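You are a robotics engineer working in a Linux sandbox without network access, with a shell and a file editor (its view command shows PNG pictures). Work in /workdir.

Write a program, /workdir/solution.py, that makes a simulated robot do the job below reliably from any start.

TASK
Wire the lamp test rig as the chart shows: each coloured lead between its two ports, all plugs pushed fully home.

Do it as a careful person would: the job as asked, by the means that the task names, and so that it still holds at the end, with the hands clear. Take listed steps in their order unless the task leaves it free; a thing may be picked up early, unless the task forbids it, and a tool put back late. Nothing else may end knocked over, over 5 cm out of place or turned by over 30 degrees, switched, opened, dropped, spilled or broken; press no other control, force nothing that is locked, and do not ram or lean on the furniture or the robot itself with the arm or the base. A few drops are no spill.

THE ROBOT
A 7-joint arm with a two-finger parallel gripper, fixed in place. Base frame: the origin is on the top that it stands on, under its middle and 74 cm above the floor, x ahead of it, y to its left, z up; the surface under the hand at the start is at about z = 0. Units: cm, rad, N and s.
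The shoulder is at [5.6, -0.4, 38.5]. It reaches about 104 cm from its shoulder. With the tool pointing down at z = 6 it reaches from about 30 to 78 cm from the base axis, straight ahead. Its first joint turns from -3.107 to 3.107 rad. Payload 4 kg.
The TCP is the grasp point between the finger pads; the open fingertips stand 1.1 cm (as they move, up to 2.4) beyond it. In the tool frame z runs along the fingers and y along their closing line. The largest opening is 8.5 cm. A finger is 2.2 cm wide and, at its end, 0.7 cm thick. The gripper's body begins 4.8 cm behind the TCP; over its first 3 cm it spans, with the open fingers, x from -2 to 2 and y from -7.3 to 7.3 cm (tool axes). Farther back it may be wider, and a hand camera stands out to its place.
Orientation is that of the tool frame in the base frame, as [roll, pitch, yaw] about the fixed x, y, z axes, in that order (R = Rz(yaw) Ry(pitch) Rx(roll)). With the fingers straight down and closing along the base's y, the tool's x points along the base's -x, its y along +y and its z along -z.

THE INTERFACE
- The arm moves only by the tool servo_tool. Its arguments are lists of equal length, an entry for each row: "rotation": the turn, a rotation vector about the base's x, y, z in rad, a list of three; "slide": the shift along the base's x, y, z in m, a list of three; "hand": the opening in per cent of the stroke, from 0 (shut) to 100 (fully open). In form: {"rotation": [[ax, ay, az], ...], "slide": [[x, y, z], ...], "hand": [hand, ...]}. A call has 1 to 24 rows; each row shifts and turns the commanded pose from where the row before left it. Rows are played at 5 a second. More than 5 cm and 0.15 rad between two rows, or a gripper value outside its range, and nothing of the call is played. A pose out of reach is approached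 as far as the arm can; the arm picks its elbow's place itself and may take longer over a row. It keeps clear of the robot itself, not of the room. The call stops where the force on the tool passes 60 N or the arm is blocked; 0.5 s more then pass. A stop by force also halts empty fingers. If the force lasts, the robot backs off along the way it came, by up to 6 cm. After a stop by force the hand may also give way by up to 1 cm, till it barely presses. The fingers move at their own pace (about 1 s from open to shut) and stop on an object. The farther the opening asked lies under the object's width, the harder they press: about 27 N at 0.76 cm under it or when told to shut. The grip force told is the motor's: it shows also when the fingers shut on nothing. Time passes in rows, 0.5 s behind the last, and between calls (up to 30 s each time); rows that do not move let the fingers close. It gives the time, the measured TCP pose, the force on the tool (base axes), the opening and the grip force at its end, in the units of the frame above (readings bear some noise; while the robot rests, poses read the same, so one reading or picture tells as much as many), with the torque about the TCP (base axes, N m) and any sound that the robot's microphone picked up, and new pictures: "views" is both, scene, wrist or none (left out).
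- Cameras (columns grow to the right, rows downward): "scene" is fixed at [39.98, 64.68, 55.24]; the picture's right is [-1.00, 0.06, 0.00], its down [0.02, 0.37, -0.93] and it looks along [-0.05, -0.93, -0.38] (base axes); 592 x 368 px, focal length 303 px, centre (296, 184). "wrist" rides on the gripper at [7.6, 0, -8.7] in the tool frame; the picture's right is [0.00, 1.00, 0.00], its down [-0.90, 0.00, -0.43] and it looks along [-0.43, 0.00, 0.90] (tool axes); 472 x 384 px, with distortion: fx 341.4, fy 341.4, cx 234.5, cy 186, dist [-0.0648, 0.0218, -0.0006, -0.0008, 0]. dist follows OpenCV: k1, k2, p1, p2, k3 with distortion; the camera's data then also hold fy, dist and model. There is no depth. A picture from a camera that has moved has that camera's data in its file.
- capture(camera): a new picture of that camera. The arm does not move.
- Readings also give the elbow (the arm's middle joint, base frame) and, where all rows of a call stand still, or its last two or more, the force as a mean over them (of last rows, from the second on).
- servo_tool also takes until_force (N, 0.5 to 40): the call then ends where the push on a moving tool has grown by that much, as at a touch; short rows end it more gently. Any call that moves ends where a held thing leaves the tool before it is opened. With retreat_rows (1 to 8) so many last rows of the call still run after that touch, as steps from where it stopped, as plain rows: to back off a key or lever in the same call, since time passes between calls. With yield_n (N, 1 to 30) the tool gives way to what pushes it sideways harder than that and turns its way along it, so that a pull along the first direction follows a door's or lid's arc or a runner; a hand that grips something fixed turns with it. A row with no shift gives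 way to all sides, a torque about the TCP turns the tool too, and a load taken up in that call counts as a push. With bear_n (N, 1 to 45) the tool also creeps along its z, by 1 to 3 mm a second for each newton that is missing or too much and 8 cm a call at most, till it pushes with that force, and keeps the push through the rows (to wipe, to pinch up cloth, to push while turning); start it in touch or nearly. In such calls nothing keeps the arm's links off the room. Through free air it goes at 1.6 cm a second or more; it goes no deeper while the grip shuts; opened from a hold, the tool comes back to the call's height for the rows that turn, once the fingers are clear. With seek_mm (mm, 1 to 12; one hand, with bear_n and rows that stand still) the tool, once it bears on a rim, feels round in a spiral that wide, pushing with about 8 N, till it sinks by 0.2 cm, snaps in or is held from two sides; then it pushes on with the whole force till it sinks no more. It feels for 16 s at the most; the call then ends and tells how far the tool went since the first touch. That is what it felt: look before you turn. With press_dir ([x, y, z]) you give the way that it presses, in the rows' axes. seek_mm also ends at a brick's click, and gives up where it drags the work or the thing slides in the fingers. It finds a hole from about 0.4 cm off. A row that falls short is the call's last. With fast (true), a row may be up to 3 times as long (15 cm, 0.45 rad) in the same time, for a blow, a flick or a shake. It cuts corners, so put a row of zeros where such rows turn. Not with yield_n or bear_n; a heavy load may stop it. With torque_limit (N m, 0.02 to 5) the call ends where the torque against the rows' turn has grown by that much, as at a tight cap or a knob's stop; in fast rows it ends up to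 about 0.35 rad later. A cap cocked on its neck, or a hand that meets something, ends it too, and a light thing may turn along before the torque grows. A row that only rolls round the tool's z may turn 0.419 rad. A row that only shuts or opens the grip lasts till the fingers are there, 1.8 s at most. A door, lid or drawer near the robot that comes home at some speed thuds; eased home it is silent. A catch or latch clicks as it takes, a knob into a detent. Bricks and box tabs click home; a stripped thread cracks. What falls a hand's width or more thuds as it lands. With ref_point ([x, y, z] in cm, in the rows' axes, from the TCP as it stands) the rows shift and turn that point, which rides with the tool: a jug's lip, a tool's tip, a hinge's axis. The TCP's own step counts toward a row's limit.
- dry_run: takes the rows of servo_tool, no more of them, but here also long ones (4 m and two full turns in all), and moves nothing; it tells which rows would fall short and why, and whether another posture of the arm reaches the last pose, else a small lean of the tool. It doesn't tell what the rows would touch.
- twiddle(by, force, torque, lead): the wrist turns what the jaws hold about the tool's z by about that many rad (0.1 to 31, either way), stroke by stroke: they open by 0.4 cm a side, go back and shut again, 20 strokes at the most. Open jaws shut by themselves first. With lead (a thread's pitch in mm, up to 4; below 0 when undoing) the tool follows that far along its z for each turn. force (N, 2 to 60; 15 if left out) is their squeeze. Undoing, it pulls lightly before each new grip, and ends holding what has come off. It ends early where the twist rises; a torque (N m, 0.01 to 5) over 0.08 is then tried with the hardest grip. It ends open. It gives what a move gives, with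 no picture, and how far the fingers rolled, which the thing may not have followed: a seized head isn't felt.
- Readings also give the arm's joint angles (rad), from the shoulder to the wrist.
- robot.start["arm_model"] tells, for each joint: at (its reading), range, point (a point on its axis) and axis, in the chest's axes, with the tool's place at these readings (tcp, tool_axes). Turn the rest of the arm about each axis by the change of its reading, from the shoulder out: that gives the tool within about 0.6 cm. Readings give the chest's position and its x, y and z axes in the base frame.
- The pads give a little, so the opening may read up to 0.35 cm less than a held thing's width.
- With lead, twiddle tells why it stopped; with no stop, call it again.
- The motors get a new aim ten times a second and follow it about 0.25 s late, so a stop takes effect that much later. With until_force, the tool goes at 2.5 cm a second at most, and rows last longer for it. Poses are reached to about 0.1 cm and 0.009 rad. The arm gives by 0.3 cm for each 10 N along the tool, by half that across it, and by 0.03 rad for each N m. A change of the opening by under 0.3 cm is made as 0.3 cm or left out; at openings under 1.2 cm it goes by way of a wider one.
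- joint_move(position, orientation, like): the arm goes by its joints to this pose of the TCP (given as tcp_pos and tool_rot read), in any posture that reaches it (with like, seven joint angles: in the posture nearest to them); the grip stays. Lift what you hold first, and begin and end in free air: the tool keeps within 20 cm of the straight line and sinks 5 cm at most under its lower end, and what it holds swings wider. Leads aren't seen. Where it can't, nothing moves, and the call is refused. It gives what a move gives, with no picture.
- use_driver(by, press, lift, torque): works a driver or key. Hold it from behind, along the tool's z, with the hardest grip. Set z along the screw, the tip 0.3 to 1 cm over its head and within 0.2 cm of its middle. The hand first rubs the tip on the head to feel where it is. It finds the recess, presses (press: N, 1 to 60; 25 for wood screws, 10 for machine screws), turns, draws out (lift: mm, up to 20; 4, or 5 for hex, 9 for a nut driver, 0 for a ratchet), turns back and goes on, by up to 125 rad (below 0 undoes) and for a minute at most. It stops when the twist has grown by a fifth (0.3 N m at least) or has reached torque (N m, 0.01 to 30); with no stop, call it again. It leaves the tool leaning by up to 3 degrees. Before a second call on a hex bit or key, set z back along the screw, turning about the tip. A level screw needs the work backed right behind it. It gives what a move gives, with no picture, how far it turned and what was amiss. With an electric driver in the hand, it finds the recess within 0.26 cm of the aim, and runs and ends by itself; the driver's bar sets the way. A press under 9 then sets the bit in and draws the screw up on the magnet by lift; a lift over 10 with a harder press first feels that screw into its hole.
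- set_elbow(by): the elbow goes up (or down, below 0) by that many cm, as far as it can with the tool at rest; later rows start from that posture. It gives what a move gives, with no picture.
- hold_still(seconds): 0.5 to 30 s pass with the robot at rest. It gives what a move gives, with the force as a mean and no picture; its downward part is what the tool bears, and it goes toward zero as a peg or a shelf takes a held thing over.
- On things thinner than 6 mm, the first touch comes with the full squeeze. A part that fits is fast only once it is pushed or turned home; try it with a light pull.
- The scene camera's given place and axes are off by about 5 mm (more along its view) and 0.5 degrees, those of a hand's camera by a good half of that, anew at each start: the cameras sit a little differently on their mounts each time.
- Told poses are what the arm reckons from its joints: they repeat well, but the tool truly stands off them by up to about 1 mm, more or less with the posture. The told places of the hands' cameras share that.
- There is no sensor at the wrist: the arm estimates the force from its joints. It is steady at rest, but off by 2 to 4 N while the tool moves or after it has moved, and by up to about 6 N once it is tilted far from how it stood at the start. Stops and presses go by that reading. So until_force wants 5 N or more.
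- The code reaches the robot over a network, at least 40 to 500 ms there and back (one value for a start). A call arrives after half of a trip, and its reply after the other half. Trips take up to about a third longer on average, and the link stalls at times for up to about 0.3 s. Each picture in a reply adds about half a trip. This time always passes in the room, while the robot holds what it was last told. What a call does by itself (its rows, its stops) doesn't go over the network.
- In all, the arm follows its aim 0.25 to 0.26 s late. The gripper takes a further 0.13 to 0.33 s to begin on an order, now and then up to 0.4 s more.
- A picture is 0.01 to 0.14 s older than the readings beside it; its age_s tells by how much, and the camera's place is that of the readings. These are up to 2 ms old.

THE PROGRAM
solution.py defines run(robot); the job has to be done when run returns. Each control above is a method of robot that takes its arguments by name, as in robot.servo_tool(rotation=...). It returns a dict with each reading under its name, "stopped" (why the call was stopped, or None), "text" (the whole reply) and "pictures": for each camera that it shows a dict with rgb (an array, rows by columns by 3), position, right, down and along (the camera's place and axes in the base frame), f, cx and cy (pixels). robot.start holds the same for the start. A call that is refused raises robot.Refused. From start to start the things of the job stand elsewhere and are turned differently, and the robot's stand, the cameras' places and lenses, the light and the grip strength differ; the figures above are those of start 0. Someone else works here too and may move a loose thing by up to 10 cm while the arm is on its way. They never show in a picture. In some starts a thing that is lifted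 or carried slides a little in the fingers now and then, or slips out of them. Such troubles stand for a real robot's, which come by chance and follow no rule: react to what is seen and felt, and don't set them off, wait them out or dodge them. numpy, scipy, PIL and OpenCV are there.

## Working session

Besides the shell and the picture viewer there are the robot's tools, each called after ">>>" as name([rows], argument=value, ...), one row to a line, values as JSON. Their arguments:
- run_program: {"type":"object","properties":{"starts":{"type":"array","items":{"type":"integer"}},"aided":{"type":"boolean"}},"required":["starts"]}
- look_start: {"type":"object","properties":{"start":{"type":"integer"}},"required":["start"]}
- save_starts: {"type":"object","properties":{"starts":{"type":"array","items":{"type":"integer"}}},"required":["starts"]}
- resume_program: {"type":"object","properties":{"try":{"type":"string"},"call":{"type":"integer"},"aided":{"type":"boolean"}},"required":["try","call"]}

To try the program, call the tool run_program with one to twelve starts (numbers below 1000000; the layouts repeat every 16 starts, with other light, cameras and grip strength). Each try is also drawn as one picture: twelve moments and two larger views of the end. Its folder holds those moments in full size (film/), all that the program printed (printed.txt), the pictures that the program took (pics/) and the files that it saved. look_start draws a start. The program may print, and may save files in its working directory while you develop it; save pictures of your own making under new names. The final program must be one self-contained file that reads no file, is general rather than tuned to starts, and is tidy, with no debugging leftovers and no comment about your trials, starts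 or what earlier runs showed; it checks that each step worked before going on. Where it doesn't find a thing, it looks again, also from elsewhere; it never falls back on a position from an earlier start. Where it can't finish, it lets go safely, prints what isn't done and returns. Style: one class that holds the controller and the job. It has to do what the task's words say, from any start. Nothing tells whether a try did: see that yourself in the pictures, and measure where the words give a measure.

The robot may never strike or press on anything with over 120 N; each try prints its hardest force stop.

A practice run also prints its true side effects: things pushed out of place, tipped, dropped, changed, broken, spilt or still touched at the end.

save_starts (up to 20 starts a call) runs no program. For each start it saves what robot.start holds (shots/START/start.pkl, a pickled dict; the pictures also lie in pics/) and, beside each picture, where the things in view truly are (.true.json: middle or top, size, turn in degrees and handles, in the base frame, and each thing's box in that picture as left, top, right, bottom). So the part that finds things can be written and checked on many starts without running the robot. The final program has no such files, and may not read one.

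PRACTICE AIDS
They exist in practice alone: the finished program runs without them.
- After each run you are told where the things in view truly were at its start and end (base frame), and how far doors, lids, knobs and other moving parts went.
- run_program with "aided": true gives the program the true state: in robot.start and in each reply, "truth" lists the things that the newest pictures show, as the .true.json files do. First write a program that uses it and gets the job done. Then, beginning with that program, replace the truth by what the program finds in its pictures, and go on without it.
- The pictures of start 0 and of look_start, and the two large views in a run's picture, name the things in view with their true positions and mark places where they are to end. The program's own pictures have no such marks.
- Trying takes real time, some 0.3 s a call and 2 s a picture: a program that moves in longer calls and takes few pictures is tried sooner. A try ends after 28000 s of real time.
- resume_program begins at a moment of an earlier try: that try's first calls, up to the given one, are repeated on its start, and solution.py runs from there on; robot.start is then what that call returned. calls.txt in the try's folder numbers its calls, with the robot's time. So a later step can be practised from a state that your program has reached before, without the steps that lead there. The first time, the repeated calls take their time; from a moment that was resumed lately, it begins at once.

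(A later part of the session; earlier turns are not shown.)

```bash
cd /workdir && cat src/00_head.py src/10_motion.py src/20_rig.py
```

```text
"""Wire the lamp test rig as its chart shows.

The job is worked out in the rig's own frame: the origin lies on the bench under the middle of the
front panel, x points out of the panel, y runs from the supply to the lamp and z is up (cm, rad).
A pose of the hand is [x, y, z, yaw, pitch, roll] of the point midway between the fingertips.
At yaw 0 the hand camera is on the side away from the rig and a held plug points at the panel.
"""
from itertools import product
from types import SimpleNamespace

import cv2
import numpy as np
from scipy.optimize import least_squares
from scipy.spatial.transform import Rotation

# The rig: five boxes in a row, each with a plus and a minus port.
BOX_PITCH, BOX_WIDTH, BOX_DEPTH, BOX_TOP = 8.8, 8.3, 8.0, 6.3
BOX_TINTS = [(0.85, -0.1, -0.3), (0.0, 0.03, -0.4), (-0.45, 0.45, -0.25), (0.35, -0.9, 0.0), (-0.6, -0.4, -0.25)]
WOOD_TINT = (0.2, -0.35, 0.1)
PORT_Y = np.array([(box - 2) * BOX_PITCH + side for box in range(5) for side in (-2.1, 2.1)])
PORT_Z, PORT_RADIUS = 4.2, 0.85
RIG_END = 2 * BOX_PITCH + BOX_WIDTH / 2
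PORT_NAMES = [f"{box} {sign}" for box in ("supply", "switch", "meter", "resistor", "lamp") for sign in "+-"]
CHART_TINTS = {"red": (0.9, 0.0), "yellow": (0.25, -0.9), "green": (-0.6, -0.35), "blue": (-0.4, 0.55), "black": (0, 0)}

# The plugs, and the plan view of the bench in which they are sought.
PLUG_RADIUS, BODY, PIN, CABLE_RADIUS, CABLE_LENGTH = 0.65, 2.7, 1.5, 0.2, 31.0
PLUG_LINES = [  # One side's edges, seen from behind and above: (x from the body's middle, radius, degrees from the top).
    [(-1.35, 0.667, -22.5), (-1.35, 0.667, 22.5), (-1.35, 0.667, 67.5), (-0.15, 0.667, 67.5), (1.05, 0.667, 67.5)],
    [(1.05, 0.667, -22.5), (1.05, 0.667, 22.5), (1.05, 0.667, 67.5)],
    [(-1.35, 0.667, 22.5), (-0.15, 0.667, 22.5), (1.05, 0.667, 22.5)],
    [(1.38, 0.56, -22.5), (1.38, 0.56, 22.5), (1.38, 0.56, 67.5)],
    [(1.05, 0.667, 112.5), (1.38, 0.56, 112.5), (1.38, 0.52, 135)],
    [(2.28, 0.26, -15), (2.28, 0.26, 15), (2.28, 0.26, 50)],
    [(1.72, 0.33, 97), (2.28, 0.26, 100), (2.28, 0.26, 135)],
    [(-1.95, 0.19, 90), (-2.71, 0.19, 90)],
    [(-2.93, 0.11, -45), (-2.93, 0.11, 45)]]
BENCH_EDGE = 21.5
CELL, MAP_CORNER, MAP_SHAPE = 0.08, np.array([-6.0, -40.0]), (400, 1000)

# The hand and the arm.
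TIP, STROKE = 2.4, 8.5
FINGERS_DOWN = np.diag([1.0, -1.0, -1.0])
CAMERA_PLACE, CAMERA_LEAN = np.array([7.6, 0.0, -8.7 - TIP]), 0.445
READY_OPENING, MAX_STRETCH, MAX_TWIST = 2.3, 71.0, 2.8
CARRY_HEIGHT, CLEAR_HEIGHT = 7.3, 21.0
MOUNT_DOUBT = np.array([0.4, 0.4, 0.6, 0.01, 0.01, 0.01])
JOINT_GIVE = np.array([0.7, 0.7, 0.7, 0.7, 3.6, 3.6, 3.6]) * 1e-3


def turn_z(angle):
    c, s = np.cos(angle), np.sin(angle)
    return np.array([[c, -s, 0.0], [s, c, 0.0], [0.0, 0.0, 1.0]])


def wrap(angle):
    return (angle + np.pi) % (2 * np.pi) - np.pi


def hand_axes(yaw, pitch, roll):
    """The hand's own frame, x to its camera and z up its fingers: a pitch leans it to the camera's side."""
    return Rotation.from_euler("ZXY", [yaw, roll, pitch]).as_matrix()


def tool_axes(yaw, pitch, roll):
    return hand_axes(yaw, pitch, roll) @ FINGERS_DOWN


def level(yaw):
    return np.array([np.cos(yaw), np.sin(yaw), 0.0])


def blend(first, second, share):
    """A pose between two others; its lean changes evenly in the room, which keeps the wrist within their reach."""
    pose = first + share * (second - first)
    leans = [turn_z(end[3] - pose[3])[:2, :2] @ end[:3:-1] for end in (first, second)]
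    pose[:3:-1] = leans[0] + share * (leans[1] - leans[0])
    return pose


def clearance(pose, opening, points):
    """Least distance of points from the outline of the hand and its camera; below zero inside it."""
    x, y, z = ((points - pose[:3]) @ tool_axes(*pose[3:])).T
    half_x = np.interp(-z, [3.4, 3.7, 9.7, 10.0], [1.1, 2.0, 2.0, 5.7])
    half_y = np.interp(-z, [0, 1.05, 4.7, 5.2, 9.7], [*(opening / 2 + np.array([0.75, 1.45, 2.9, 3.15])), 6.9])
    hand = np.max([abs(x) - half_x, abs(y) - half_y, z], axis=0)
    camera = np.max([abs(x - 7.5) - 3.2, abs(y) - 4.5, z + 9.3], axis=0)
    return np.min(np.minimum(hand, camera), initial=np.inf)


def project(view, points):
    """Pixels of points; those behind the camera or far to its side land outside the picture."""
    local = (np.asarray(points, float) - view.position) @ view.axes
    depth = np.maximum(local[..., 2], 1e-6)
    x, y = np.clip(local[..., 0] / depth, -2, 2), np.clip(local[..., 1] / depth, -2, 2)
    k1, k2, p1, p2, k3 = view.dist
    r = x * x + y * y
    gain = 1 + r * (k1 + r * (k2 + r * k3))
    u = x * gain + 2 * p1 * x * y + p2 * (r + 2 * x * x)
    v = y * gain + p1 * (r + 2 * y * y) + 2 * p2 * x * y
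    return np.stack([u, v], -1) * view.focal + view.centre


def sample(view, image, points, outside=0.0):
    """Values of an image of this view at a two-dimensional array of points."""
    pixels = project(view, points).astype(np.float32)
    return cv2.remap(image, pixels[..., 0], pixels[..., 1], cv2.INTER_LINEAR, borderValue=(outside,) * 4)


def grid(origin, down, across, rows, columns):
    """Points at origin + row * down + column * across."""
    rows, columns = np.asarray(rows, float), np.asarray(columns, float)
    return np.asarray(origin, float) + rows[:, None, None] * down + columns[None, :, None] * across


def ramp(values, low, high):
    return np.clip((values - low) / (high - low), 0, 1)


def bump(values):
    return np.exp(-np.square(values))


def backdrop(values, seen, width):
    """What is left of a plan view when all rises narrower than width are cut off."""
    square = np.ones((round(width / CELL) | 1,) * 2)
    low = cv2.erode(np.where(seen, cv2.blur(values, (3, 3)), np.float32(9)), square)
    return cv2.dilate(np.where(seen, low, np.float32(-9)), square)


def vertex(values):
    """Where the parabola through three values peaks, from the middle one."""
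    return 0.5 * (values[0] - values[2]) / min(values[0] - 2 * values[1] + values[2], -1e-9)


def tints(rgb):
    """Log red/green, log blue/green and log brightness; shade changes only the last."""
    rgb = rgb.astype(np.float32) + 6
    return np.stack([np.log(rgb[..., 0] / rgb[..., 1]), np.log(rgb[..., 2] / rgb[..., 1]), np.log(rgb.mean(-1))], -1)


EX, EY, EZ = np.eye(3)


class Wiring:
    """Controller and job."""

    def __init__(self, robot):
        self.robot = robot
        self.reading = robot.start
        self.origin, self.heading = np.zeros(3), 0.0
        self.mount = np.zeros(6)
        self.opening = STROKE
        self.aim = self.tcp_pose()
        model = robot.start["arm_model"]
        self.shoulder = np.array([*model["point"][0][:2], model["point"][1][2]]) + robot.start["chest position"]
        self.wrist_length = np.linalg.norm(np.subtract(model["tcp"], model["point"][5]))
        self.heard = ""
        self.wood = np.float32([*WOOD_TINT[:2], 4.8])
        self.chart, self.filled = {}, {}

    # ------------------------------------------------------------------ moving

    def tcp_pose(self):
        """Measured place and axes of the TCP in the base frame."""
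        return np.array(self.reading["tcp_pos"]), Rotation.from_euler("xyz", self.reading["tool_rot"]).as_matrix()

    def to_base(self, pose):
        axes = turn_z(self.heading) @ tool_axes(*pose[3:])
        return self.origin + turn_z(self.heading) @ pose[:3] - TIP * axes[:, 2], axes

    def from_base(self, place, axes):
        back = turn_z(-self.heading)
        tip = back @ (place + TIP * axes[:, 2] - self.origin)
        yaw, roll, pitch = Rotation.from_matrix(back @ axes @ FINGERS_DOWN).as_euler("ZXY")
        return np.array([*tip, self.unwind(yaw, tip), pitch, roll])

    def pose(self):
        return self.from_base(*self.tcp_pose())

    def outward(self, point):
        """Direction from the arm's first joint to a point: the yaw at which the last joint is centred."""
        ray = np.asarray(point[:3]) - turn_z(-self.heading) @ (self.shoulder - self.origin)
        return np.arctan2(ray[1], ray[0])

    def unwind(self, yaw, point):
        return self.outward(point) + wrap(yaw - self.outward(point))

    def stretch(self, pose):
        """Distance of the wrist from the shoulder."""
        place, axes = self.to_base(pose)
        return np.linalg.norm(place - self.wrist_length * axes[:, 2] - self.shoulder)

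    def play(self, targets, rest=0, **options):
        """Send one row for each TCP pose of the base frame; False if the arm stopped early."""
        targets = list(targets) + [targets[-1]] * rest
        hand = float(np.clip(100 * self.opening / STROKE, 0, 100))
        for first in range(0, len(targets), 24):
            chain = [self.aim] + targets[first:first + 24]
            self.reading = self.robot.servo_tool(
                rotation=[Rotation.from_matrix(b[1] @ a[1].T).as_rotvec().tolist() for a, b in zip(chain, chain[1:])],
                slide=[((b[0] - a[0]) / 100).tolist() for a, b in zip(chain, chain[1:])],
                hand=[hand] * (len(chain) - 1), **options)
            self.heard += "".join(line for line in self.reading["text"].splitlines() if line.startswith("heard"))
            if self.reading["stopped"]:
                self.aim = self.tcp_pose()
                return False
            self.aim = chain[-1]
        return True

    def move(self, pose, step=4.0, **options):
        """Go to a pose on a straight line, in rows of at most step cm; True if the hand gets there."""
        self.aim, start, pose = self.tcp_pose(), self.pose(), np.array(pose, float)
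        pose[3] = self.unwind(pose[3], pose)
        turn = 1.2 * abs(pose[3] - start[3]) + np.linalg.norm(blend(start, pose, 1e-3)[4:] - start[4:]) * 1e3
        count = int(max((np.linalg.norm((pose - start)[:3]) + TIP * turn) / step, turn / 0.14)) + 1
        self.play([self.to_base(blend(start, pose, (k + 1) / count)) for k in range(count)], **options)
        miss = abs(self.pose() - pose)
        return not self.reading["stopped"] and miss[:3].max() < 0.6 and miss[3:].max() < 0.08

    def creep(self, pose, force=9, step=1.5, **options):
        """Move among the cables, stopping at a pull or touch; one stop may be a cable that then slides off."""
        return any(self.move(pose, step, until_force=force, **options) for _ in range(2))

    def grip(self, opening, **options):
        self.opening = opening
        return self.play([self.aim], rest=1, **options)

    def reachable(self, pose):
        return self.stretch(pose) < MAX_STRETCH and abs(wrap(pose[3] - self.outward(pose))) < MAX_TWIST

    def rise(self, height):
        """Go straight up; where a cable holds the hand, give it slack, turn and work the fingers to shed it."""
        for turn, opening in ((0, self.opening), (0.4, 4.0), (-0.8, 0.6), (0.8, 4.0), (-0.4, 0.6)):
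            pose = self.pose()
            if pose[2] > height - 1:
                break
            if turn:
                self.log("snagged")
                pose += [0, 0, min(10 - pose[2], 0) / 2, turn, 0, 0]
                self.creep(pose)
                self.grip(opening)
            self.creep([*pose[:2], height, *pose[3:]])

    def visit(self, pose, **options):
        """Go to a pose by a way that passes over all cables."""
        self.rise(CLEAR_HEIGHT)
        if pose[2] >= CLEAR_HEIGHT:
            return self.move(pose, **options)
        self.move([*pose[:2], CLEAR_HEIGHT, *pose[3:]])
        return self.creep(pose, **options)

    def swing(self, pose):
        """Go high over the bench by the joints, into the posture with the elbow up and the wrist unwound."""
        self.move(self.pose() + [0, 0, max(40 - self.pose()[2], 0), 0, 0, 0])
        place, axes = self.to_base(pose)
        bearing = wrap(self.heading + self.outward(pose))
        self.reading = self.robot.joint_move(
            position=place.tolist(), orientation=Rotation.from_matrix(axes).as_euler("xyz").tolist(),
            like=[bearing, 0.6, 0, 1.3, 0, 1.2, wrap(pose[3] - self.outward(pose))])
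        self.aim = self.tcp_pose()

    # ------------------------------------------------------------------ pictures

    @staticmethod
    def vantage(point, distance, yaw, slant, rise=0.2):
        """The pose that sees a point from this distance, slant off the vertical, rise above the picture's middle."""
        pitch = slant + rise - CAMERA_LEAN
        camera = point + distance * (np.sin(slant) * level(yaw) + np.cos(slant) * EZ)
        return np.array([*(camera - tool_axes(yaw, pitch, 0) @ CAMERA_PLACE), yaw, pitch, 0.0])

    def make_view(self, picture, on_hand=True):
        view = SimpleNamespace(
            rgb=np.asarray(picture["rgb"]), on_hand=on_hand, tcp=self.tcp_pose(), opening=self.reading["grip_width"],
            told=(np.array(picture["position"], float), np.array([picture[k] for k in ("right", "down", "along")], float).T),
            focal=np.array([picture["f"], picture.get("fy", picture["f"])]), centre=np.array([picture["cx"], picture["cy"]]),
            dist=np.array(picture.get("dist", np.zeros(5)), float))
        return self.place_view(view)

    def place_view(self, view):
        """Put the camera into the rig frame, corrected by what is known of its mount."""
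        position, axes = view.told
        if view.on_hand:
            position = position + axes @ self.mount[:3]
            axes = axes @ Rotation.from_rotvec(self.mount[3:]).as_matrix()
        back = turn_z(-self.heading)
        view.position, view.axes = back @ (position - self.origin), back @ axes
        return view

    def picture(self):
        """The hand camera's view from where the hand is."""
        self.play([self.aim], views="wrist")
        return self.make_view(self.reading["pictures"]["wrist"])

    def look(self, pose):
        self.visit(pose, rest=2)
        return self.picture()
    # ------------------------------------------------------------------ finding the rig

    @staticmethod
    def top_pattern(cell):
        """Tints of the boxes' tops and the bench around them, with the grid's coordinates."""
        xs = np.arange(-BOX_DEPTH - 1.6, 2.0, cell)
        ys = np.arange(-RIG_END - 1.2, RIG_END + 1.3, cell)
        x, y = np.meshgrid(xs, ys, indexing="ij")
        pattern = np.tile(np.float32(WOOD_TINT), x.shape + (1,))
        for box, tint in enumerate(BOX_TINTS):
            pattern[(abs(y - (box - 2) * BOX_PITCH) < BOX_PITCH / 2) & (abs(x + BOX_DEPTH / 2) < BOX_DEPTH / 2)] = tint
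        pattern[(abs(y) < 2.6) & (abs(x + 4.2) < 2.2)] = (0.0, -0.05, 0.35)
        return cv2.GaussianBlur(pattern, (0, 0), 0.7), xs[0], ys[0]

    def match_top(self, view, reach, angles, cell):
        """For each angle the best fit of the rig's top within reach of the frame's origin: (score, place, angle)."""
        features = tints(view.rgb)
        features[..., 2] = 0.5 * (features[..., 2] - np.percentile(features[..., 2], 65))
        features = cv2.GaussianBlur(features, (0, 0), 0.8) - np.float32(WOOD_TINT)
        pattern, x0, y0 = self.top_pattern(cell)
        rows = np.arange(x0 - reach, 2.0 + reach, cell)
        columns = np.arange(y0 - reach, -y0 + reach, cell)
        fits = []
        for angle in angles:
            axes = turn_z(angle)
            top = sample(view, features, grid(BOX_TOP * EZ, axes[:, 0], axes[:, 1], rows, columns))
            top += np.random.default_rng(0).normal(0, 0.02, top.shape).astype(np.float32)
            _, score, _, (column, row) = cv2.minMaxLoc(cv2.matchTemplate(top, pattern, cv2.TM_CCOEFF_NORMED))
            fits.append((score, axes @ [rows[row] - x0, columns[column] - y0, 0], angle))
        return sorted(fits, key=lambda fit: -fit[0])

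    def shift_frame(self, place, angle):
        self.origin = self.origin + turn_z(self.heading) @ place
        self.heading += angle

    def spot_rig(self, view):
        """Search a whole picture for the rig; sets the frame and gives the match's score."""
        self.origin, self.heading = np.zeros(3), 0.0
        _, place, angle = self.match_top(self.place_view(view), 85, np.arange(-np.pi, np.pi, 0.09), 0.8)[0]
        self.shift_frame(place, angle)
        return self.settle_rig(view)

    def settle_rig(self, view):
        score, place, angle = self.match_top(self.place_view(view), 4, np.linspace(-0.1, 0.1, 21), 0.2)[0]
        self.shift_frame(place, angle)
        return score
```

```bash
cd /workdir && cat src/25_ports.py src/30_chart.py src/40_bench.py src/45_measure.py
```

```text
    def find_ports(self, view, reach):
        """Pixels of the ports that show clearly within reach of where they are expected, by port number."""
        cell, found = 0.06, {}
        rows, columns = np.arange(-reach - 1.5, reach + 1.5, cell), np.arange(-RIG_END - 3, RIG_END + 3, cell)
        panel = grid(PORT_Z * EZ, EZ, EY, rows, columns)
        shade = sample(view, np.log(view.rgb[..., 1].astype(np.float32) + 20), panel, outside=4.5)
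        shade += np.random.default_rng(0).normal(0, 0.02, shade.shape).astype(np.float32)
        radius = np.hypot(*np.mgrid[-20:21, -20:21]) * cell
        disc = cv2.GaussianBlur(np.float32(radius > PORT_RADIUS), (0, 0), 1.5)
        ring = np.float32((radius > 0.45) & (radius < 1.2))
        match = np.pad(np.nan_to_num(cv2.matchTemplate(shade, disc, cv2.TM_CCOEFF_NORMED, mask=ring)), 20)
        for port, y in enumerate(PORT_Y):
            near = (abs(rows) < reach)[:, None] & (abs(columns - y) < min(reach, 2.0))
            row, column = np.unravel_index(np.argmax(match * near), match.shape)
            patch = match[row - 1:row + 2, column - 1:column + 2]
            if patch.size == 9 and patch.max() == match[row, column] > 0.75:
                point = panel[row, column] + cell * (vertex(patch[:, 1]) * EZ + vertex(patch[1]) * EY)
                outline = project(view, point + PORT_RADIUS * np.array([EY, -EY, EZ, -EZ]))
                if np.all((outline > 2) & (outline < np.array(view.rgb.shape[1::-1]) - 3)):
                    found[port] = project(view, point)
        return found

    def fit_rig(self, sightings):
        """Fit the rig's place and the hand camera's mount to the ports seen; gives the typical miss in pixels."""
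        def misses(values):
            self.origin, self.heading, self.mount = np.array([*values[:2], 0]), values[2], values[3:]
            errors = [project(self.place_view(view), [0, PORT_Y[port], PORT_Z]) - pixel for view, port, pixel in sightings]
            return np.concatenate([np.ravel(errors) / 0.4, self.mount / MOUNT_DOUBT])

        start = np.array([*self.origin[:2], self.heading, *self.mount])
        best = least_squares(misses, start, x_scale=[1, 1, 0.05, *MOUNT_DOUBT], loss="soft_l1")
        return 0.4 * np.median(abs(misses(best.x)[:2 * len(sightings)]))

    def calibrate(self):
        """Sight the ports from several sides to measure the rig's place and the camera's mount."""
        sightings = []
        for y, distance, yaw, slant in ((0, 33, 0, 0.62), (0, 20, 0, 0.7), (-13, 20, 0, 0.7), (-11, 23, 0.7, 0.75),
                                        (13, 20, 0, 0.7), (11, 23, -0.7, 0.75)):
            self.move(self.vantage(np.array([0, y, PORT_Z]), distance, yaw, slant, rise=0.05), rest=2)
            view = self.picture()
            found = self.find_ports(view, 2.0 if len(sightings) < 12 else 1.0)
            sightings += [(view, port, pixel) for port, pixel in found.items()]
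            miss = self.fit_rig(sightings) if len(sightings) >= 4 else np.inf
        return len(sightings) >= 20 and miss < 0.5

    # ------------------------------------------------------------------ reading the chart

    @staticmethod
    def chart_ports(ink):
        """Centres and radius of the chart's row of ten port discs, supply first, or None."""
        depth = cv2.distanceTransform(np.uint8(ink > 0.33), cv2.DIST_L2, 5)
        count, _, stats, centres = cv2.connectedComponentsWithStats(np.uint8(depth > 3.6))
        width, height, area = stats[1:, 2], stats[1:, 3], stats[1:, 4]
        discs = centres[1:][(area >= 3) & (np.maximum(width, height) < np.minimum(1.8 * np.minimum(width, height) + 1, 18))]
        for last in discs:
            for first in discs[discs[:, 0] > last[0] + 200]:
                along = (last - first) / np.linalg.norm(last - first)
                row = discs[abs((discs - first) @ [along[1], -along[0]]) < 4]
                row = row[np.argsort(-row[:, 0])]
                gaps = np.linalg.norm(np.diff(row, axis=0), axis=1)
                if len(row) == len(PORT_Y) and gaps.max() < 1.6 * gaps.min():
                    return row, np.median([depth[round(v), round(u)] for u, v in row]) + 0.5
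        return None

    def read_chart(self, view):
        """The two ports of each lead, from the colour of the line that leaves each disc; None if unclear."""
        paper = cv2.blur(cv2.morphologyEx(view.rgb, cv2.MORPH_CLOSE, np.ones((31, 31))), (15, 15))
        share = (view.rgb.astype(np.float32) + 6) / (paper.astype(np.float32) + 6)
        ink = 1 - share.min(-1)
        row = self.chart_ports(ink)
        if row is None:
            return None
        centres, radius = row
        across = (centres[0] - centres[-1]) / np.linalg.norm(centres[0] - centres[-1])
        up = np.array([across[1], -across[0]])
        chart, names = {}, list(CHART_TINTS)
        for port, centre in enumerate(centres):
            lines = []
            for height in np.linspace(1.4, 3.0, 9) * radius:
                u, v = np.round(centre + height * (up + np.linspace(-0.7, 0.7, 41)[:, None] * across)).astype(int).T
                u, v = np.clip(u, 0, ink.shape[1] - 1), np.clip(v, 0, ink.shape[0] - 1)
                darkest = np.argmax(ink[v, u])
                lines.append(share[v[darkest], u[darkest]])
            red, green, blue = np.median(lines, axis=0)
            tint = np.log([red / green, blue / green])
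            if min(red, green, blue) > 0.7:
                return None
            chart.setdefault(min(names, key=lambda name: np.linalg.norm(tint - CHART_TINTS[name])), []).append(port)
        return chart if sorted(map(len, chart.values())) == [2] * len(names) else None

    def learn_chart(self):
        for x, y, pitch in ((-8, 0, 0.4), (-8, -6, 0.4), (-8, 6, 0.4), (-4, 0, 0.4), (-11, 0, 0.5), (-11, 0, 0.3)):
            self.chart = self.read_chart(self.look([x, y, 40, 0, pitch, 0])) or {}
            if self.chart:
                return True
        return False

    # ------------------------------------------------------------------ finding plugs and cables

    def covered(self, view):
        """Mask of the picture's parts that show the fingers, the rig or plugs in their ports."""
        mask = np.zeros(view.rgb.shape[:2], np.uint8)
        blocks = [((-BOX_DEPTH - 1, -RIG_END - 0.2, 0), (0.1, RIG_END + 0.2, BOX_TOP + 0.2))]
        blocks += [((0, PORT_Y[port] - 0.8, PORT_Z - 0.8), (4.0, PORT_Y[port] + 0.8, PORT_Z + 0.8)) for port in self.filled]
        for low, high in blocks:
            for y in np.arange(low[1], high[1], 2.0):
                corners = np.array([(a, b, c) for a in (low[0], high[0]) for b in (y, min(y + 2, high[1]))
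                                    for c in (low[2], high[2])])
                if np.all((corners - view.position) @ view.axes[:, 2] > 1):
                    cv2.fillConvexPoly(mask, cv2.convexHull(np.int32(project(view, corners))), 1)
        pose = self.from_base(*view.tcp)
        mask[int(project(view, pose[:3] + tool_axes(*pose[3:]) @ [1.3, 0, 0])[1]):] = 1
        return mask

    def map_bench(self, view, height=PLUG_RADIUS):
        """Plan view of the bench: how much each cell looks like each lead, where bulky things are, what is seen."""
        cells = grid([*MAP_CORNER, height], EX, EY, *(np.arange(size) * CELL for size in MAP_SHAPE))
        seen = sample(view, self.covered(view).astype(np.float32), cells, outside=1.0) == 0
        tint = sample(view, tints(cv2.GaussianBlur(view.rgb, (0, 0), 0.6)), cells)
        middle = seen & (cells[..., 0] > 0) & (cells[..., 0] < BENCH_EDGE) & (abs(cells[..., 1]) < RIG_END + 2)
        if middle.sum() > 4000:
            self.wood = np.median(tint[middle], axis=0)
        warm, cool, light = np.moveaxis(tint - self.wood, -1, 0)
        darkness = -light - backdrop(-light, seen, 2.6)
        colours = {"red": ramp(warm, 0.18, 0.4) * ramp(cool, -0.2, -0.05),
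                   "yellow": ramp(-cool, 0.2, 0.45) * ramp(warm, -0.25, -0.1),
                   "green": ramp(-warm, 0.2, 0.42) * ramp(-cool, -0.2, -0.08),
                   "blue": ramp(cool, 0.33, 0.45) * ramp(cool - backdrop(cool, seen, 2.6), 0.1, 0.2)}
        hued = cv2.dilate(np.max(list(colours.values()), axis=0), np.ones((5, 5)))
        dark = ramp(darkness + 2 * np.minimum(cool, 0.25), 0.45, 0.7) * ramp(darkness, 0.1, 0.25) * (1 - hued)
        gleam = cv2.morphologyEx(dark, cv2.MORPH_CLOSE, np.ones((11, 11))) * ramp(cool, 0.1, 0.2) * (1 - hued)
        colours["black"] = np.maximum(dark, gleam)
        solid = np.max([colours["red"], colours["yellow"], ramp(-light, 0.5, 0.7) * ramp(cool, 0.1, 0.2)], axis=0)
        solid = cv2.morphologyEx(solid, cv2.MORPH_CLOSE, np.ones((7, 7)))
        cores = seen & (cells[..., 0] < BENCH_EDGE) & (backdrop(solid, seen, 3.0) > 0.5)
        bulky = (cv2.dilate(np.uint8(cores), np.ones((41, 41))) > 0) & (solid > 0.1)
        return SimpleNamespace(colours={name: np.float32(share * (seen & ~bulky)) for name, share in colours.items()},
                               seen=seen, bulky=bulky, cells=cells, view=view)

    @staticmethod
    def plug_pattern():
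        """Weights for a plug that points along the rows: its parts count for it, the same colour beside it against."""
        along, across = np.mgrid[-50:51, -16:17] * CELL
        across = abs(across)
        body = (abs(along) < BODY / 2) & (across < PLUG_RADIUS)
        sleeve = (along <= -BODY / 2) & (along > -2.4) & (across < 0.35)
        cable = (along <= -2.4) & (across < 0.22)
        beside = (abs(along) < 2.3) & (across < 1.15) & ~body & ~sleeve & ((across > 0.25) | (along < 0))
        ahead = (along > 2.9) & (across < 0.5)
        parts = ((body, 0.62), (sleeve, 0.2), (cable, 0.18), (beside, -0.7), (ahead, -0.12))
        return cv2.GaussianBlur(np.float32(sum(weight * part / part.sum() for part, weight in parts)), (0, 0), 0.8)

    def find_plugs(self, plan, colour):
        """Loose plugs of a colour, best first: the body's middle, the direction of the cable and a score."""
        own, pattern, plugs = plan.colours[colour], self.plug_pattern(), []
        others = np.max([share for name, share in plan.colours.items() if name != colour], axis=0)
        evidence = np.maximum(own, 0.35 * np.maximum(others, np.float32(~plan.seen)))
        bulk = cv2.blur(own, (13, 13))
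        for _ in range(10):
            _, peak, _, spot = cv2.minMaxLoc(bulk)
            if peak < 0.55:
                break
            cv2.circle(bulk, spot, round(1.3 / CELL), 0, -1)

            def fit(angle):
                c, s = np.cos(angle), np.sin(angle)
                turn = np.array([[c, s], [-s, c]])
                patch = cv2.warpAffine(evidence, np.c_[turn, spot - turn @ [26, 66]], (53, 133),
                                       flags=cv2.INTER_LINEAR | cv2.WARP_INVERSE_MAP)
                _, score, _, corner = cv2.minMaxLoc(cv2.matchTemplate(patch, pattern, cv2.TM_CCORR))
                return score, angle, (spot + turn @ (np.array(corner) - [10, 16]))[::-1]

            rough = max(map(fit, np.arange(0, 2 * np.pi, 0.13)), key=lambda f: f[0])
            score, angle, cell = max(map(fit, rough[1] + np.linspace(-0.12, 0.12, 13)), key=lambda f: f[0])
            place = np.array([*(MAP_CORNER + cell * CELL), plan.cells[0, 0, 2]])
            if score > 0.55:
                plugs.append(SimpleNamespace(colour=colour, place=place, yaw=wrap(angle + np.pi), score=score,
                                             radius=PLUG_RADIUS))
        plugs.sort(key=lambda plug: -plug.score)
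        return [plug for k, plug in enumerate(plugs)
                if all(np.linalg.norm(plug.place - better.place) > 1.3 for better in plugs[:k])]

    # ------------------------------------------------------------------ measuring a plug from close by

    @staticmethod
    def edge_matcher(view, frame):
        """A function that tells how well plugs (rows of x, y, z, yaw, pitch, roll in a frame) lie on the view's edges."""
        x, radius, angle = np.moveaxis([pair for line in PLUG_LINES for pair in zip(line, line[1:])], -1, 0)
        side = np.stack([x, radius * np.sin(np.radians(angle)), radius * np.cos(np.radians(angle))], -1)
        edges = np.concatenate([side, side * [1, -1, 1]])
        zoom = 3
        fine = cv2.resize(view.rgb.astype(np.float32), None, fx=zoom, fy=zoom, interpolation=cv2.INTER_CUBIC)
        fine = cv2.GaussianBlur(fine, (0, 0), zoom / 2)
        slopes = [cv2.Sobel(fine, -1, *order, scale=zoom / 8) for order in ((0, 1), (1, 0))]

        def match(plugs):
            points = np.einsum("nij,ekj->neki", Rotation.from_euler("ZYX", plugs[:, 3:]).as_matrix(), edges)
            pixels = project(view, frame[:3] + (points + plugs[:, None, None, :3]) @ hand_axes(*frame[3:]).T)
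            start, run = pixels[:, :, 0], pixels[:, :, 1] - pixels[:, :, 0]
            normal = run * [1, -1] / (np.linalg.norm(run, axis=-1, keepdims=True) + 1e-9)
            contrast = 0
            for share in np.linspace(0.12, 0.88, 6):
                spots = np.float32((start + share * run + 0.5) * zoom - 0.5)
                contrast += sum(cv2.remap(slope, spots, None, cv2.INTER_LINEAR) * normal[..., k, None]
                                for k, slope in enumerate(slopes))
            return np.log1p(np.linalg.norm(contrast, axis=-1) / 6).mean(axis=1)

        return match

    def measure_held(self, expected, belief):
        """Place and turn of the held plug in the hand's frame, or None; belief favours likely ones a little."""
        match = self.edge_matcher(self.picture(), self.pose())
        spread = np.array([1.0, 0.25, 0.9, 0.06, 0.36, 0.5])
        plugs = expected + np.array(list(product(np.arange(-0.9, 0.91, 0.05), np.arange(-0.16, 0.17, 0.08),
                                                 (-0.4, 0, 0.4), [0], np.arange(-0.32, 0.33, 0.04), [0])))
        scores, dice = match(plugs), np.random.default_rng(0)
        plugs = plugs[np.argsort(-scores - belief(plugs))[:8]].repeat(100, axis=0)
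        plugs += dice.normal(size=plugs.shape) * [0.06, 0.03, 0.1, 0.01, 0.02, 0.12]
        for _ in range(10):
            best = plugs[np.argsort((plugs[:, 3] / 0.2) ** 2 - match(plugs) - belief(plugs))[:50]]
            held = best.mean(axis=0)
            plugs = np.clip(dice.multivariate_normal(held, 1.8 * np.cov(best.T), 300), expected - spread, expected + spread)
        self.log("   held", held, "margin", match(held[None])[0] - np.median(scores), self.held_truth(held))
        return held if match(held[None])[0] > np.median(scores) + 0.55 else None

    def measure_taken(self, plug):
        """The same for a plug that has just been gripped: most likely it lies flat on the bench, where it was seen."""
        pose = self.pose()
        axes = hand_axes(*pose[3:])
        expected = np.array([*((plug.place - pose[:3]) @ axes * [1, 0, 1]), 0, -pose[4], 0])

        def belief(plugs):
            tilt = plugs[:, 4] + pose[4]
            underside = pose[2] + plugs[:, :3] @ axes[2] - PLUG_RADIUS * np.cos(tilt) - 1.3 * abs(np.sin(tilt))
            return (0.08 * bump(underside / 0.1) + 0.02 * bump(tilt / 0.05) - 0.8 * tilt ** 2
                    - 0.15 * (plugs[:, 0] - expected[0]) ** 2)

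        return self.measure_held(expected, belief)

    def measure_carried(self, held):
        """The same for a plug that has been measured before: most likely it has not slid since."""
        def belief(plugs):
            change = np.linalg.norm((plugs - held) * [1, 0, 1, 0, 2, 0], axis=1)
            return 0.1 * bump(change / 0.1) - 0.1 * change ** 2

        return self.measure_held(held * [1, 0, 1, 0, 1, 1], belief) if self.holds(PLUG_RADIUS) else None
```

```bash
cd /workdir && cat src/50_grasp.py src/60_handle.py src/70_insert.py
```

```text
    # ------------------------------------------------------------------ planning a grasp

    def fixed_points(self, plan=None):
        """Points on all that the hand must not touch: the rig, the plugs in it and bulky things on the bench."""
        along, back = np.arange(-RIG_END, RIG_END + 0.1, 0.5), np.arange(-BOX_DEPTH, 0, 0.5)
        heights = np.linspace(0.3, BOX_TOP + 0.3, 8)
        parts = [grid(0 * EX, EY, EZ, along, heights), grid(heights[-1] * EZ, EX, EY, back[::3], along[::2]),
                 grid(RIG_END * EY, EX, EZ, back, heights), grid(-RIG_END * EY, EX, EZ, back, heights),
                 grid((BOX_TOP + 2.4) * EZ, EX, EY, [-5, -3], along[::2])]
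        for port, height in product(self.filled, (-PLUG_RADIUS, PLUG_RADIUS)):
            parts.append(grid([0, PORT_Y[port], PORT_Z + height], EX, EY, [0.5, 1.5, 2.5, 3.2], [-0.65, 0.65]))
            parts.append(grid([0, PORT_Y[port], PORT_Z + height / 2], EX, EY, [4, 5], [0]))
        if plan is not None:
            spots = plan.cells[::6, ::6][plan.bulky[::6, ::6]]
            parts += [spots, spots + 3 * EZ]
        return np.concatenate([part.reshape(-1, 3) for part in parts])

    @staticmethod
    def loose_points(plan, target):
        """Points on the leads other than the target: all of them, and those that stand higher than a cable."""
        offset = plan.cells - target.place
        along, across = offset @ level(target.yaw), abs(offset @ level(target.yaw + np.pi / 2))
        is_plug = target.radius == PLUG_RADIUS
        itself = (abs(along) < 3.6) & (across < target.radius + 0.45)
        body = (abs(along) < BODY / 2) & (across < target.radius - 0.2)
        every, high = np.zeros((2, *MAP_SHAPE), bool)
        for colour, share in plan.colours.items():
            mask = (share > 0.6) & (plan.cells[..., 0] < BENCH_EDGE)
            if colour == target.colour:
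                mask &= ~itself
            elif colour == "black":
                mask &= ~(is_plug & (along < -1) & (along > -3.4) & (across < 0.4))
            mask = cv2.morphologyEx(np.uint8(mask), cv2.MORPH_OPEN, np.ones((3, 3)))
            every |= mask > 0
            high |= cv2.morphologyEx(mask, cv2.MORPH_OPEN, np.ones((10, 10))) > 0
            high |= (mask > 0) & (cv2.dilate(np.uint8(body & (mask > 0)), np.ones((45, 45))) > 0)
        return [plan.cells[::2, ::2][mask[::2, ::2]] * [1, 1, 0] for mask in (every, high)]

    @staticmethod
    def grasp_pose(target, shift, flip, pitch, roll, opening, floor):
        """The pose that has the target between the pads and the fingertips floor above the bench, and its depth."""
        axes = tool_axes(target.yaw + flip, pitch, roll)
        lowest = 1.1 * abs(axes[2, 0]) + (opening / 2 + 0.72) * abs(axes[2, 1])
        depth = (floor + lowest - target.radius) / axes[2, 2]
        middle = target.place * [1, 1, 0] + target.radius * EZ + shift * level(target.yaw)
        return np.array([*(middle + depth * axes[:, 2]), target.yaw + flip, pitch, roll]), depth

    def best_grasp(self, plan, target, options, least_depth, accept=lambda grasp: True):
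        """The first of the options (shift, flip, pitch, roll, opening, floor) that is in reach and touches nothing."""
        near = lambda points, reach: points[np.linalg.norm((points - target.place)[:, :2], axis=1) < reach]
        fixed = near(self.fixed_points(plan), 18)
        every, high = (near(points, 5) for points in self.loose_points(plan, target))
        for option in options:
            pose, depth = self.grasp_pose(target, *option)
            opening, floor = option[4:]
            if depth < least_depth or clearance(pose, opening, fixed) < 0.3 or not self.reachable(pose):
                continue
            shadow = np.array([*pose[:2], 0, pose[3], 0, 0])
            if clearance(shadow, opening, (high if floor > 2 * CABLE_RADIUS else every) + 0.1 * EZ) < -0.05:
                continue
            grasp = SimpleNamespace(target=target, option=option, pose=pose, opening=opening, depth=depth)
            if accept(grasp):
                return grasp
        return None

    def can_plug(self, port, held):
        """Whether a plug that sits like this in the hand can be pushed home in the port."""
        return (-1.05 < held[0] < 0.5 and held[2] > 0.08 and self.reachable(self.socket_pose(port, held, 2.0))
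                and clearance(self.socket_pose(port, held, -PIN), READY_OPENING, self.fixed_points()) > 0.12)

    def plugging_grasp(self, plan, plug, port):
        """A firm grasp with which the plug can be pushed into the port."""
        def fits(grasp):
            place = (plug.place + 0.15 * level(plug.yaw) - grasp.pose[:3]) @ hand_axes(*grasp.pose[3:])
            return self.can_plug(port, np.array([*place, 0, -grasp.pose[4], 0]))

        options = sorted(product((0.45, 0.75), (0.0,), (0.04, 0.12, -0.06, 0.2, 0.28, 0.35), np.linspace(-0.24, 0.24, 13),
                                 (2.3, 1.9), (0.1, 0.43)),
                         key=lambda o: o[0] + abs(o[2]) + 1.5 * abs(o[3]) - 0.2 * o[4] + 2 * o[5])
        return self.best_grasp(plan, plug, options, 0.15, fits)

    def shifting_grasp(self, plan, plug):
        """Any grasp that will do to carry the plug to a better spot."""
        options = sorted(product((0, 0.6, -0.6, 1.2, -1.2, 1.7, -1.7), (0.0, np.pi), (0, 0.2, -0.2, 0.4, -0.4),
                                 np.linspace(-0.42, 0.42, 13), (2.3, 1.8), (0.08, 0.46)),
                         key=lambda o: 0.3 * abs(o[0]) + 0.05 * o[1] + abs(o[2]) + 1.5 * abs(o[3]) - 0.1 * o[4] + o[5])
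        return self.best_grasp(plan, plug, options, -0.08)

    def cable_grasp(self, plan, plug):
        """A pinch on the plug's cable, as near to the plug as there is room."""
        mask = plan.colours[plug.colour] > 0.6
        spots = plan.cells[mask & (plan.cells[..., 0] < BENCH_EDGE - 1)][:, :2]
        place, heading = plug.place[:2] + 2.4 * level(plug.yaw)[:2], plug.yaw
        options = sorted(product((0.0,), (0.0, np.pi), (0, 0.15, -0.15), (0, 0.08, -0.08), (1.6,), (0.02,)),
                         key=lambda o: 0.05 * o[1] + abs(o[2]) + 2 * abs(o[3]))
        for length in range(1, 22):
            ahead = spots - place
            ahead = ahead[(abs(np.linalg.norm(ahead, axis=1) - 1) < 0.15) & (ahead @ level(heading)[:2] > 0.75)]
            if len(ahead) > 3:
                heading = np.arctan2(*ahead.mean(axis=0)[::-1])
            place = place + level(heading)[:2]
            if len(ahead) > 3:
                piece = SimpleNamespace(colour=plug.colour, place=np.array([*place, CABLE_RADIUS]), yaw=heading,
                                        radius=CABLE_RADIUS, length=length)
                grasp = self.best_grasp(plan, piece, options, -0.05)
                if grasp:
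                    return grasp
        return None

    def anchor(self, colour):
        """Where the cable leaves the lead's plug that is in the rig already, or None."""
        return next((np.array([BODY + 1, PORT_Y[port], PORT_Z]) for port, lead in self.filled.items() if lead == colour), None)

    def parking_spot(self, plan, plug):
        """A free place near the plug, within its cable's reach, where it can be taken from straight above."""
        every = self.loose_points(plan, plug)[0] + 0.1 * EZ
        fixed, anchor = self.fixed_points(plan), self.anchor(plug.colour)
        yaw = self.outward(plug.place) + np.clip(wrap(plug.yaw - self.outward(plug.place)), -2.2, 2.2)

        def merit(pose):
            distance = np.linalg.norm((pose[:3] - plug.place)[:2])
            span = 0 if anchor is None else np.linalg.norm(pose[:3] + 2.4 * level(yaw) - anchor)
            room = min(clearance(pose + [*(k * level(yaw)), 0, 0, 0], READY_OPENING, every) for k in (-0.8, 1.0))
            room = min(room, 2 * (clearance(pose, READY_OPENING, fixed) - 1.2), 0.7)
            return room - 0.08 * distance - max(2.5 - distance, 0) - max(span - CABLE_LENGTH + 5, 0)

        spots = (np.array([x, y, 0, yaw, 0, 0])
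                 for x, y in product(np.arange(6, BENCH_EDGE - 3, 0.5), np.arange(-RIG_END - 1, RIG_END + 2, 1.0)))
        return max((pose for pose in spots if self.stretch(pose) < MAX_STRETCH - 1), key=merit)

    # ------------------------------------------------------------------ taking and putting down

    @staticmethod
    def backed(pose, distance):
        """The pose drawn back along the fingers."""
        return pose + [*(distance * hand_axes(*pose[3:])[:, 2]), 0, 0, 0]

    def find_again(self, view, plug, reach):
        """The plan view of a new picture, and in it the plug that is within reach of where it was."""
        plan = self.map_bench(view)
        near = [other for other in self.find_plugs(plan, plug.colour)
                if np.linalg.norm(other.place - plug.place) < reach and other.score > 0.62]
        return plan, near[0] if near else None

    def take(self, grasp):
        """Look once more, reach down and close on the target; True if it is held."""
        target, pose = grasp.target, grasp.pose
        self.opening = grasp.opening
        if not self.creep(self.backed(pose, 7.5), rest=2):
            self.log("not above")
            return False
        if target.radius == PLUG_RADIUS:
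            _, seen = self.find_again(self.picture(), target, 0.8)
            if seen is None or abs(wrap(seen.yaw - target.yaw)) > 0.3:
                self.log("moved")
                return False
            self.log("refine", (seen.place - target.place) @ turn_z(target.yaw), wrap(seen.yaw - target.yaw), seen.score)
        if self.creep(self.backed(pose, 1.5), force=7, step=1.0, rest=1):
            self.move(pose, step=0.25, until_force=6, rest=1)
        short = self.pose()[2] - pose[2]
        if short < 0.2 + max(grasp.depth - 0.2, 0):
            self.grip(0.0)
            self.log("grip", self.pose() - pose, self.reading["grip_width"], self.reading["grip_force"])
            if self.holds(target.radius):
                return True
        self.log("take failed", short, self.reading["stopped"])
        self.let_go(grasp.opening)
        return False

    def holds(self, radius):
        width = self.reading["grip_width"]
        return 1.0 < width < 1.5 if radius == PLUG_RADIUS else 0.06 < width < 0.6

    def let_go(self, opening=READY_OPENING):
        self.grip(opening)
        self.lift(max(self.pose()[2] + 4, CARRY_HEIGHT))

    def lift(self, height):
        pose = self.pose()
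        return self.creep(self.backed(pose, (height - pose[2]) / hand_axes(*pose[3:])[2, 2]), step=1.0)

    def put_down(self, grasp, spot):
        """Lay what is held on the bench, its middle at spot (x, y, z, yaw), and let go."""
        shift, flip, pitch = grasp.option[:3]
        there = SimpleNamespace(place=spot[:3], yaw=spot[3], radius=grasp.target.radius)
        pose, depth = self.grasp_pose(there, shift, flip, pitch, 0.0, 1.4, 0.1)
        pose[2] += max(depth - grasp.depth, 0)
        if not self.creep([*pose[:2], max(self.pose()[2], pose[2] + 2), *pose[3:]], step=1.0):
            here = self.pose()
            pose = np.array([*here[:2], pose[2] + 0.3, *here[3:]])
        if clearance(pose, READY_OPENING, self.fixed_points()) > 0.2:
            self.creep(pose + [0, 0, 1.2, 0, 0, 0], force=7, step=1.0) and self.move(pose, step=0.3, until_force=6)
        self.let_go()

    def park(self, plan, grasp):
        """Carry the held plug to a better spot."""
        spot = self.parking_spot(plan, grasp.target)
        self.log("park", spot)
        self.lift(CARRY_HEIGHT if self.pose()[0] > 5 or self.pose()[2] > 3 else 2.0)
        self.put_down(grasp, spot)

    def pull_cable(self, plan, plug):
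        """Draw a plug that cannot be taken into the open by its cable."""
        grasp = self.cable_grasp(plan, plug)
        if grasp is None:
            return False
        piece, anchor = grasp.target, self.anchor(plug.colour)
        goal = piece.place + 6 * level(piece.yaw) + 5 * EX
        goal = np.array([np.clip(goal[0], 12, BENCH_EDGE - 2), np.clip(goal[1], -RIG_END + 2, RIG_END - 2), 0])
        if anchor is not None:
            goal = anchor + (goal - anchor) * min(1, (CABLE_LENGTH - 4 - piece.length) / np.linalg.norm(goal - anchor))
        self.log("pull", piece.place, piece.length, goal)
        if self.take(grasp):
            self.lift(1.5)
            self.put_down(grasp, np.array([*goal, np.arctan2(*(goal - plug.place)[1::-1])]))
        return True

    # ------------------------------------------------------------------ plugging in

    @staticmethod
    def socket_pose(port, held, gap):
        """The pose that has the held plug level and its pin's tip gap in front of a port."""
        middle = np.array([gap + PIN + BODY / 2, PORT_Y[port], PORT_Z])
        turn = -held[3], -held[4], 0.0
        return np.array([*(middle - hand_axes(*turn) @ held[:3]), *turn])

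    def give(self, point, force):
        """Shift of a point and turn of the tool, in the base frame, as the joints yield to a force there."""
        model = self.robot.start["arm_model"]
        turn, shift, columns = np.eye(3), np.array(self.reading["chest position"], float), []
        for pivot, axis, rest, angle in zip(model["point"], model["axis"], model["at"], self.reading["joint angles"]):
            columns.append([*np.cross(turn @ axis, point - turn @ pivot - shift) / 100, *turn @ axis])
            joint = Rotation.from_rotvec(np.multiply(axis, angle - rest)).as_matrix()
            turn, shift = turn @ joint, shift + turn @ (pivot - joint @ pivot)
        jacobian = np.transpose(columns)
        twist = jacobian @ (JOINT_GIVE * (force @ jacobian[:3]))
        return 100 * twist[:3], twist[3:]

    def press(self, line, held, force):
        """Push along the port's axis with about this force, aiming off by as much as the arm will yield."""
        place, axes = self.to_base(np.array([self.pose()[0], *line[1:]]))
        inward = -turn_z(self.heading) @ EX
        pin = place + axes @ (FINGERS_DOWN @ held[:3] + TIP * EZ) + inward * (BODY / 2 + PIN / 2)
        shift, turn = self.give(pin, force * inward)
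        turn = Rotation.from_rotvec(turn).as_matrix()
        self.play([(pin + shift + turn @ (place - pin), turn @ axes)], rest=2)
        return self.reading["force"] @ -inward

    def feel_for_hole(self, port, held):
        """Let the pin find the hole by touch; gives the plug's place in the hand, corrected by where the hole was."""
        self.aim = self.tcp_pose()
        self.play([self.aim], rest=2, bear_n=9, seek_mm=5, press_dir=(-turn_z(self.heading) @ EX).tolist())
        self.aim, pose = self.tcp_pose(), self.pose()
        plug = Rotation.from_euler("ZYX", held[3:]).as_matrix()
        pin = pose[:3] + hand_axes(*pose[3:]) @ (held[:3] - (BODY / 2 + PIN - 0.4) * plug[:, 0])
        self.log("seek", pin - [0, PORT_Y[port], PORT_Z], self.reading["stopped"])
        return held + [*(plug @ [0, PORT_Y[port] - pin[1], PORT_Z - pin[2]]), 0, 0, 0]

    def push_home(self, port, held, by_touch):
        """Bring the pin into the port and push harder and harder until it snaps home; True if it does."""
        line = self.socket_pose(port, held, 0.0)
        self.creep(self.socket_pose(port, held, 0.6), step=0.5, rest=2)
        self.move(self.socket_pose(port, held, -0.3), step=0.15, until_force=6, rest=2)
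        self.log("touch", self.pose() - line, self.reading["force"], self.reading["stopped"])
        if by_touch:
            held = self.feel_for_hole(port, held)
            line = self.socket_pose(port, held, 0.0)
        self.heard = ""
        self.trace = []  # log
        for force in (6, 8, 11, 14, 17, 20, 22, 24, 26, 28, 30):
            felt = self.press(line, held, force)
            depth = line[0] - self.pose()[0]
            self.trace.append(f"{force}:{felt:.0f}/{depth:.2f}")  # log
            if "snap" in self.heard or felt > 24 or depth > PIN + 0.3 or (force >= 11 and depth < 0.4):
                break
        home = "snap" in self.heard
        if home:
            self.press(line, held, 18)
        self.log(" ".join(self.trace), self.pose() - line, self.reading["force"])
        self.press(line, held, 0)
        self.log("HOME" if home else "MISS", self.pose() - line, self.reading["force"])
        return home

    def plug_in(self, port, held):
        """Carry the held plug to its port, push it home and let go; False if it is not home."""
        front = self.socket_pose(port, held, 2.0)
        if not (self.lift(CARRY_HEIGHT) and self.creep([*front[:2], CARRY_HEIGHT, *front[3:]], step=1.0)):
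            return False
        self.creep(front, step=0.8, rest=2)
        for attempt in range(3):
            held = self.measure_carried(held)
            if held is None or not self.can_plug(port, held):
                return False
            if self.push_home(port, held, by_touch=attempt > 0):
                self.grip(READY_OPENING)
                self.move(self.pose() + [0.8, 0, 0, 0, 0, 0], step=0.4)
                self.let_go()
                return True
            self.move(self.socket_pose(port, held, 2.0), step=0.3, until_force=30, rest=2)
        return False
```

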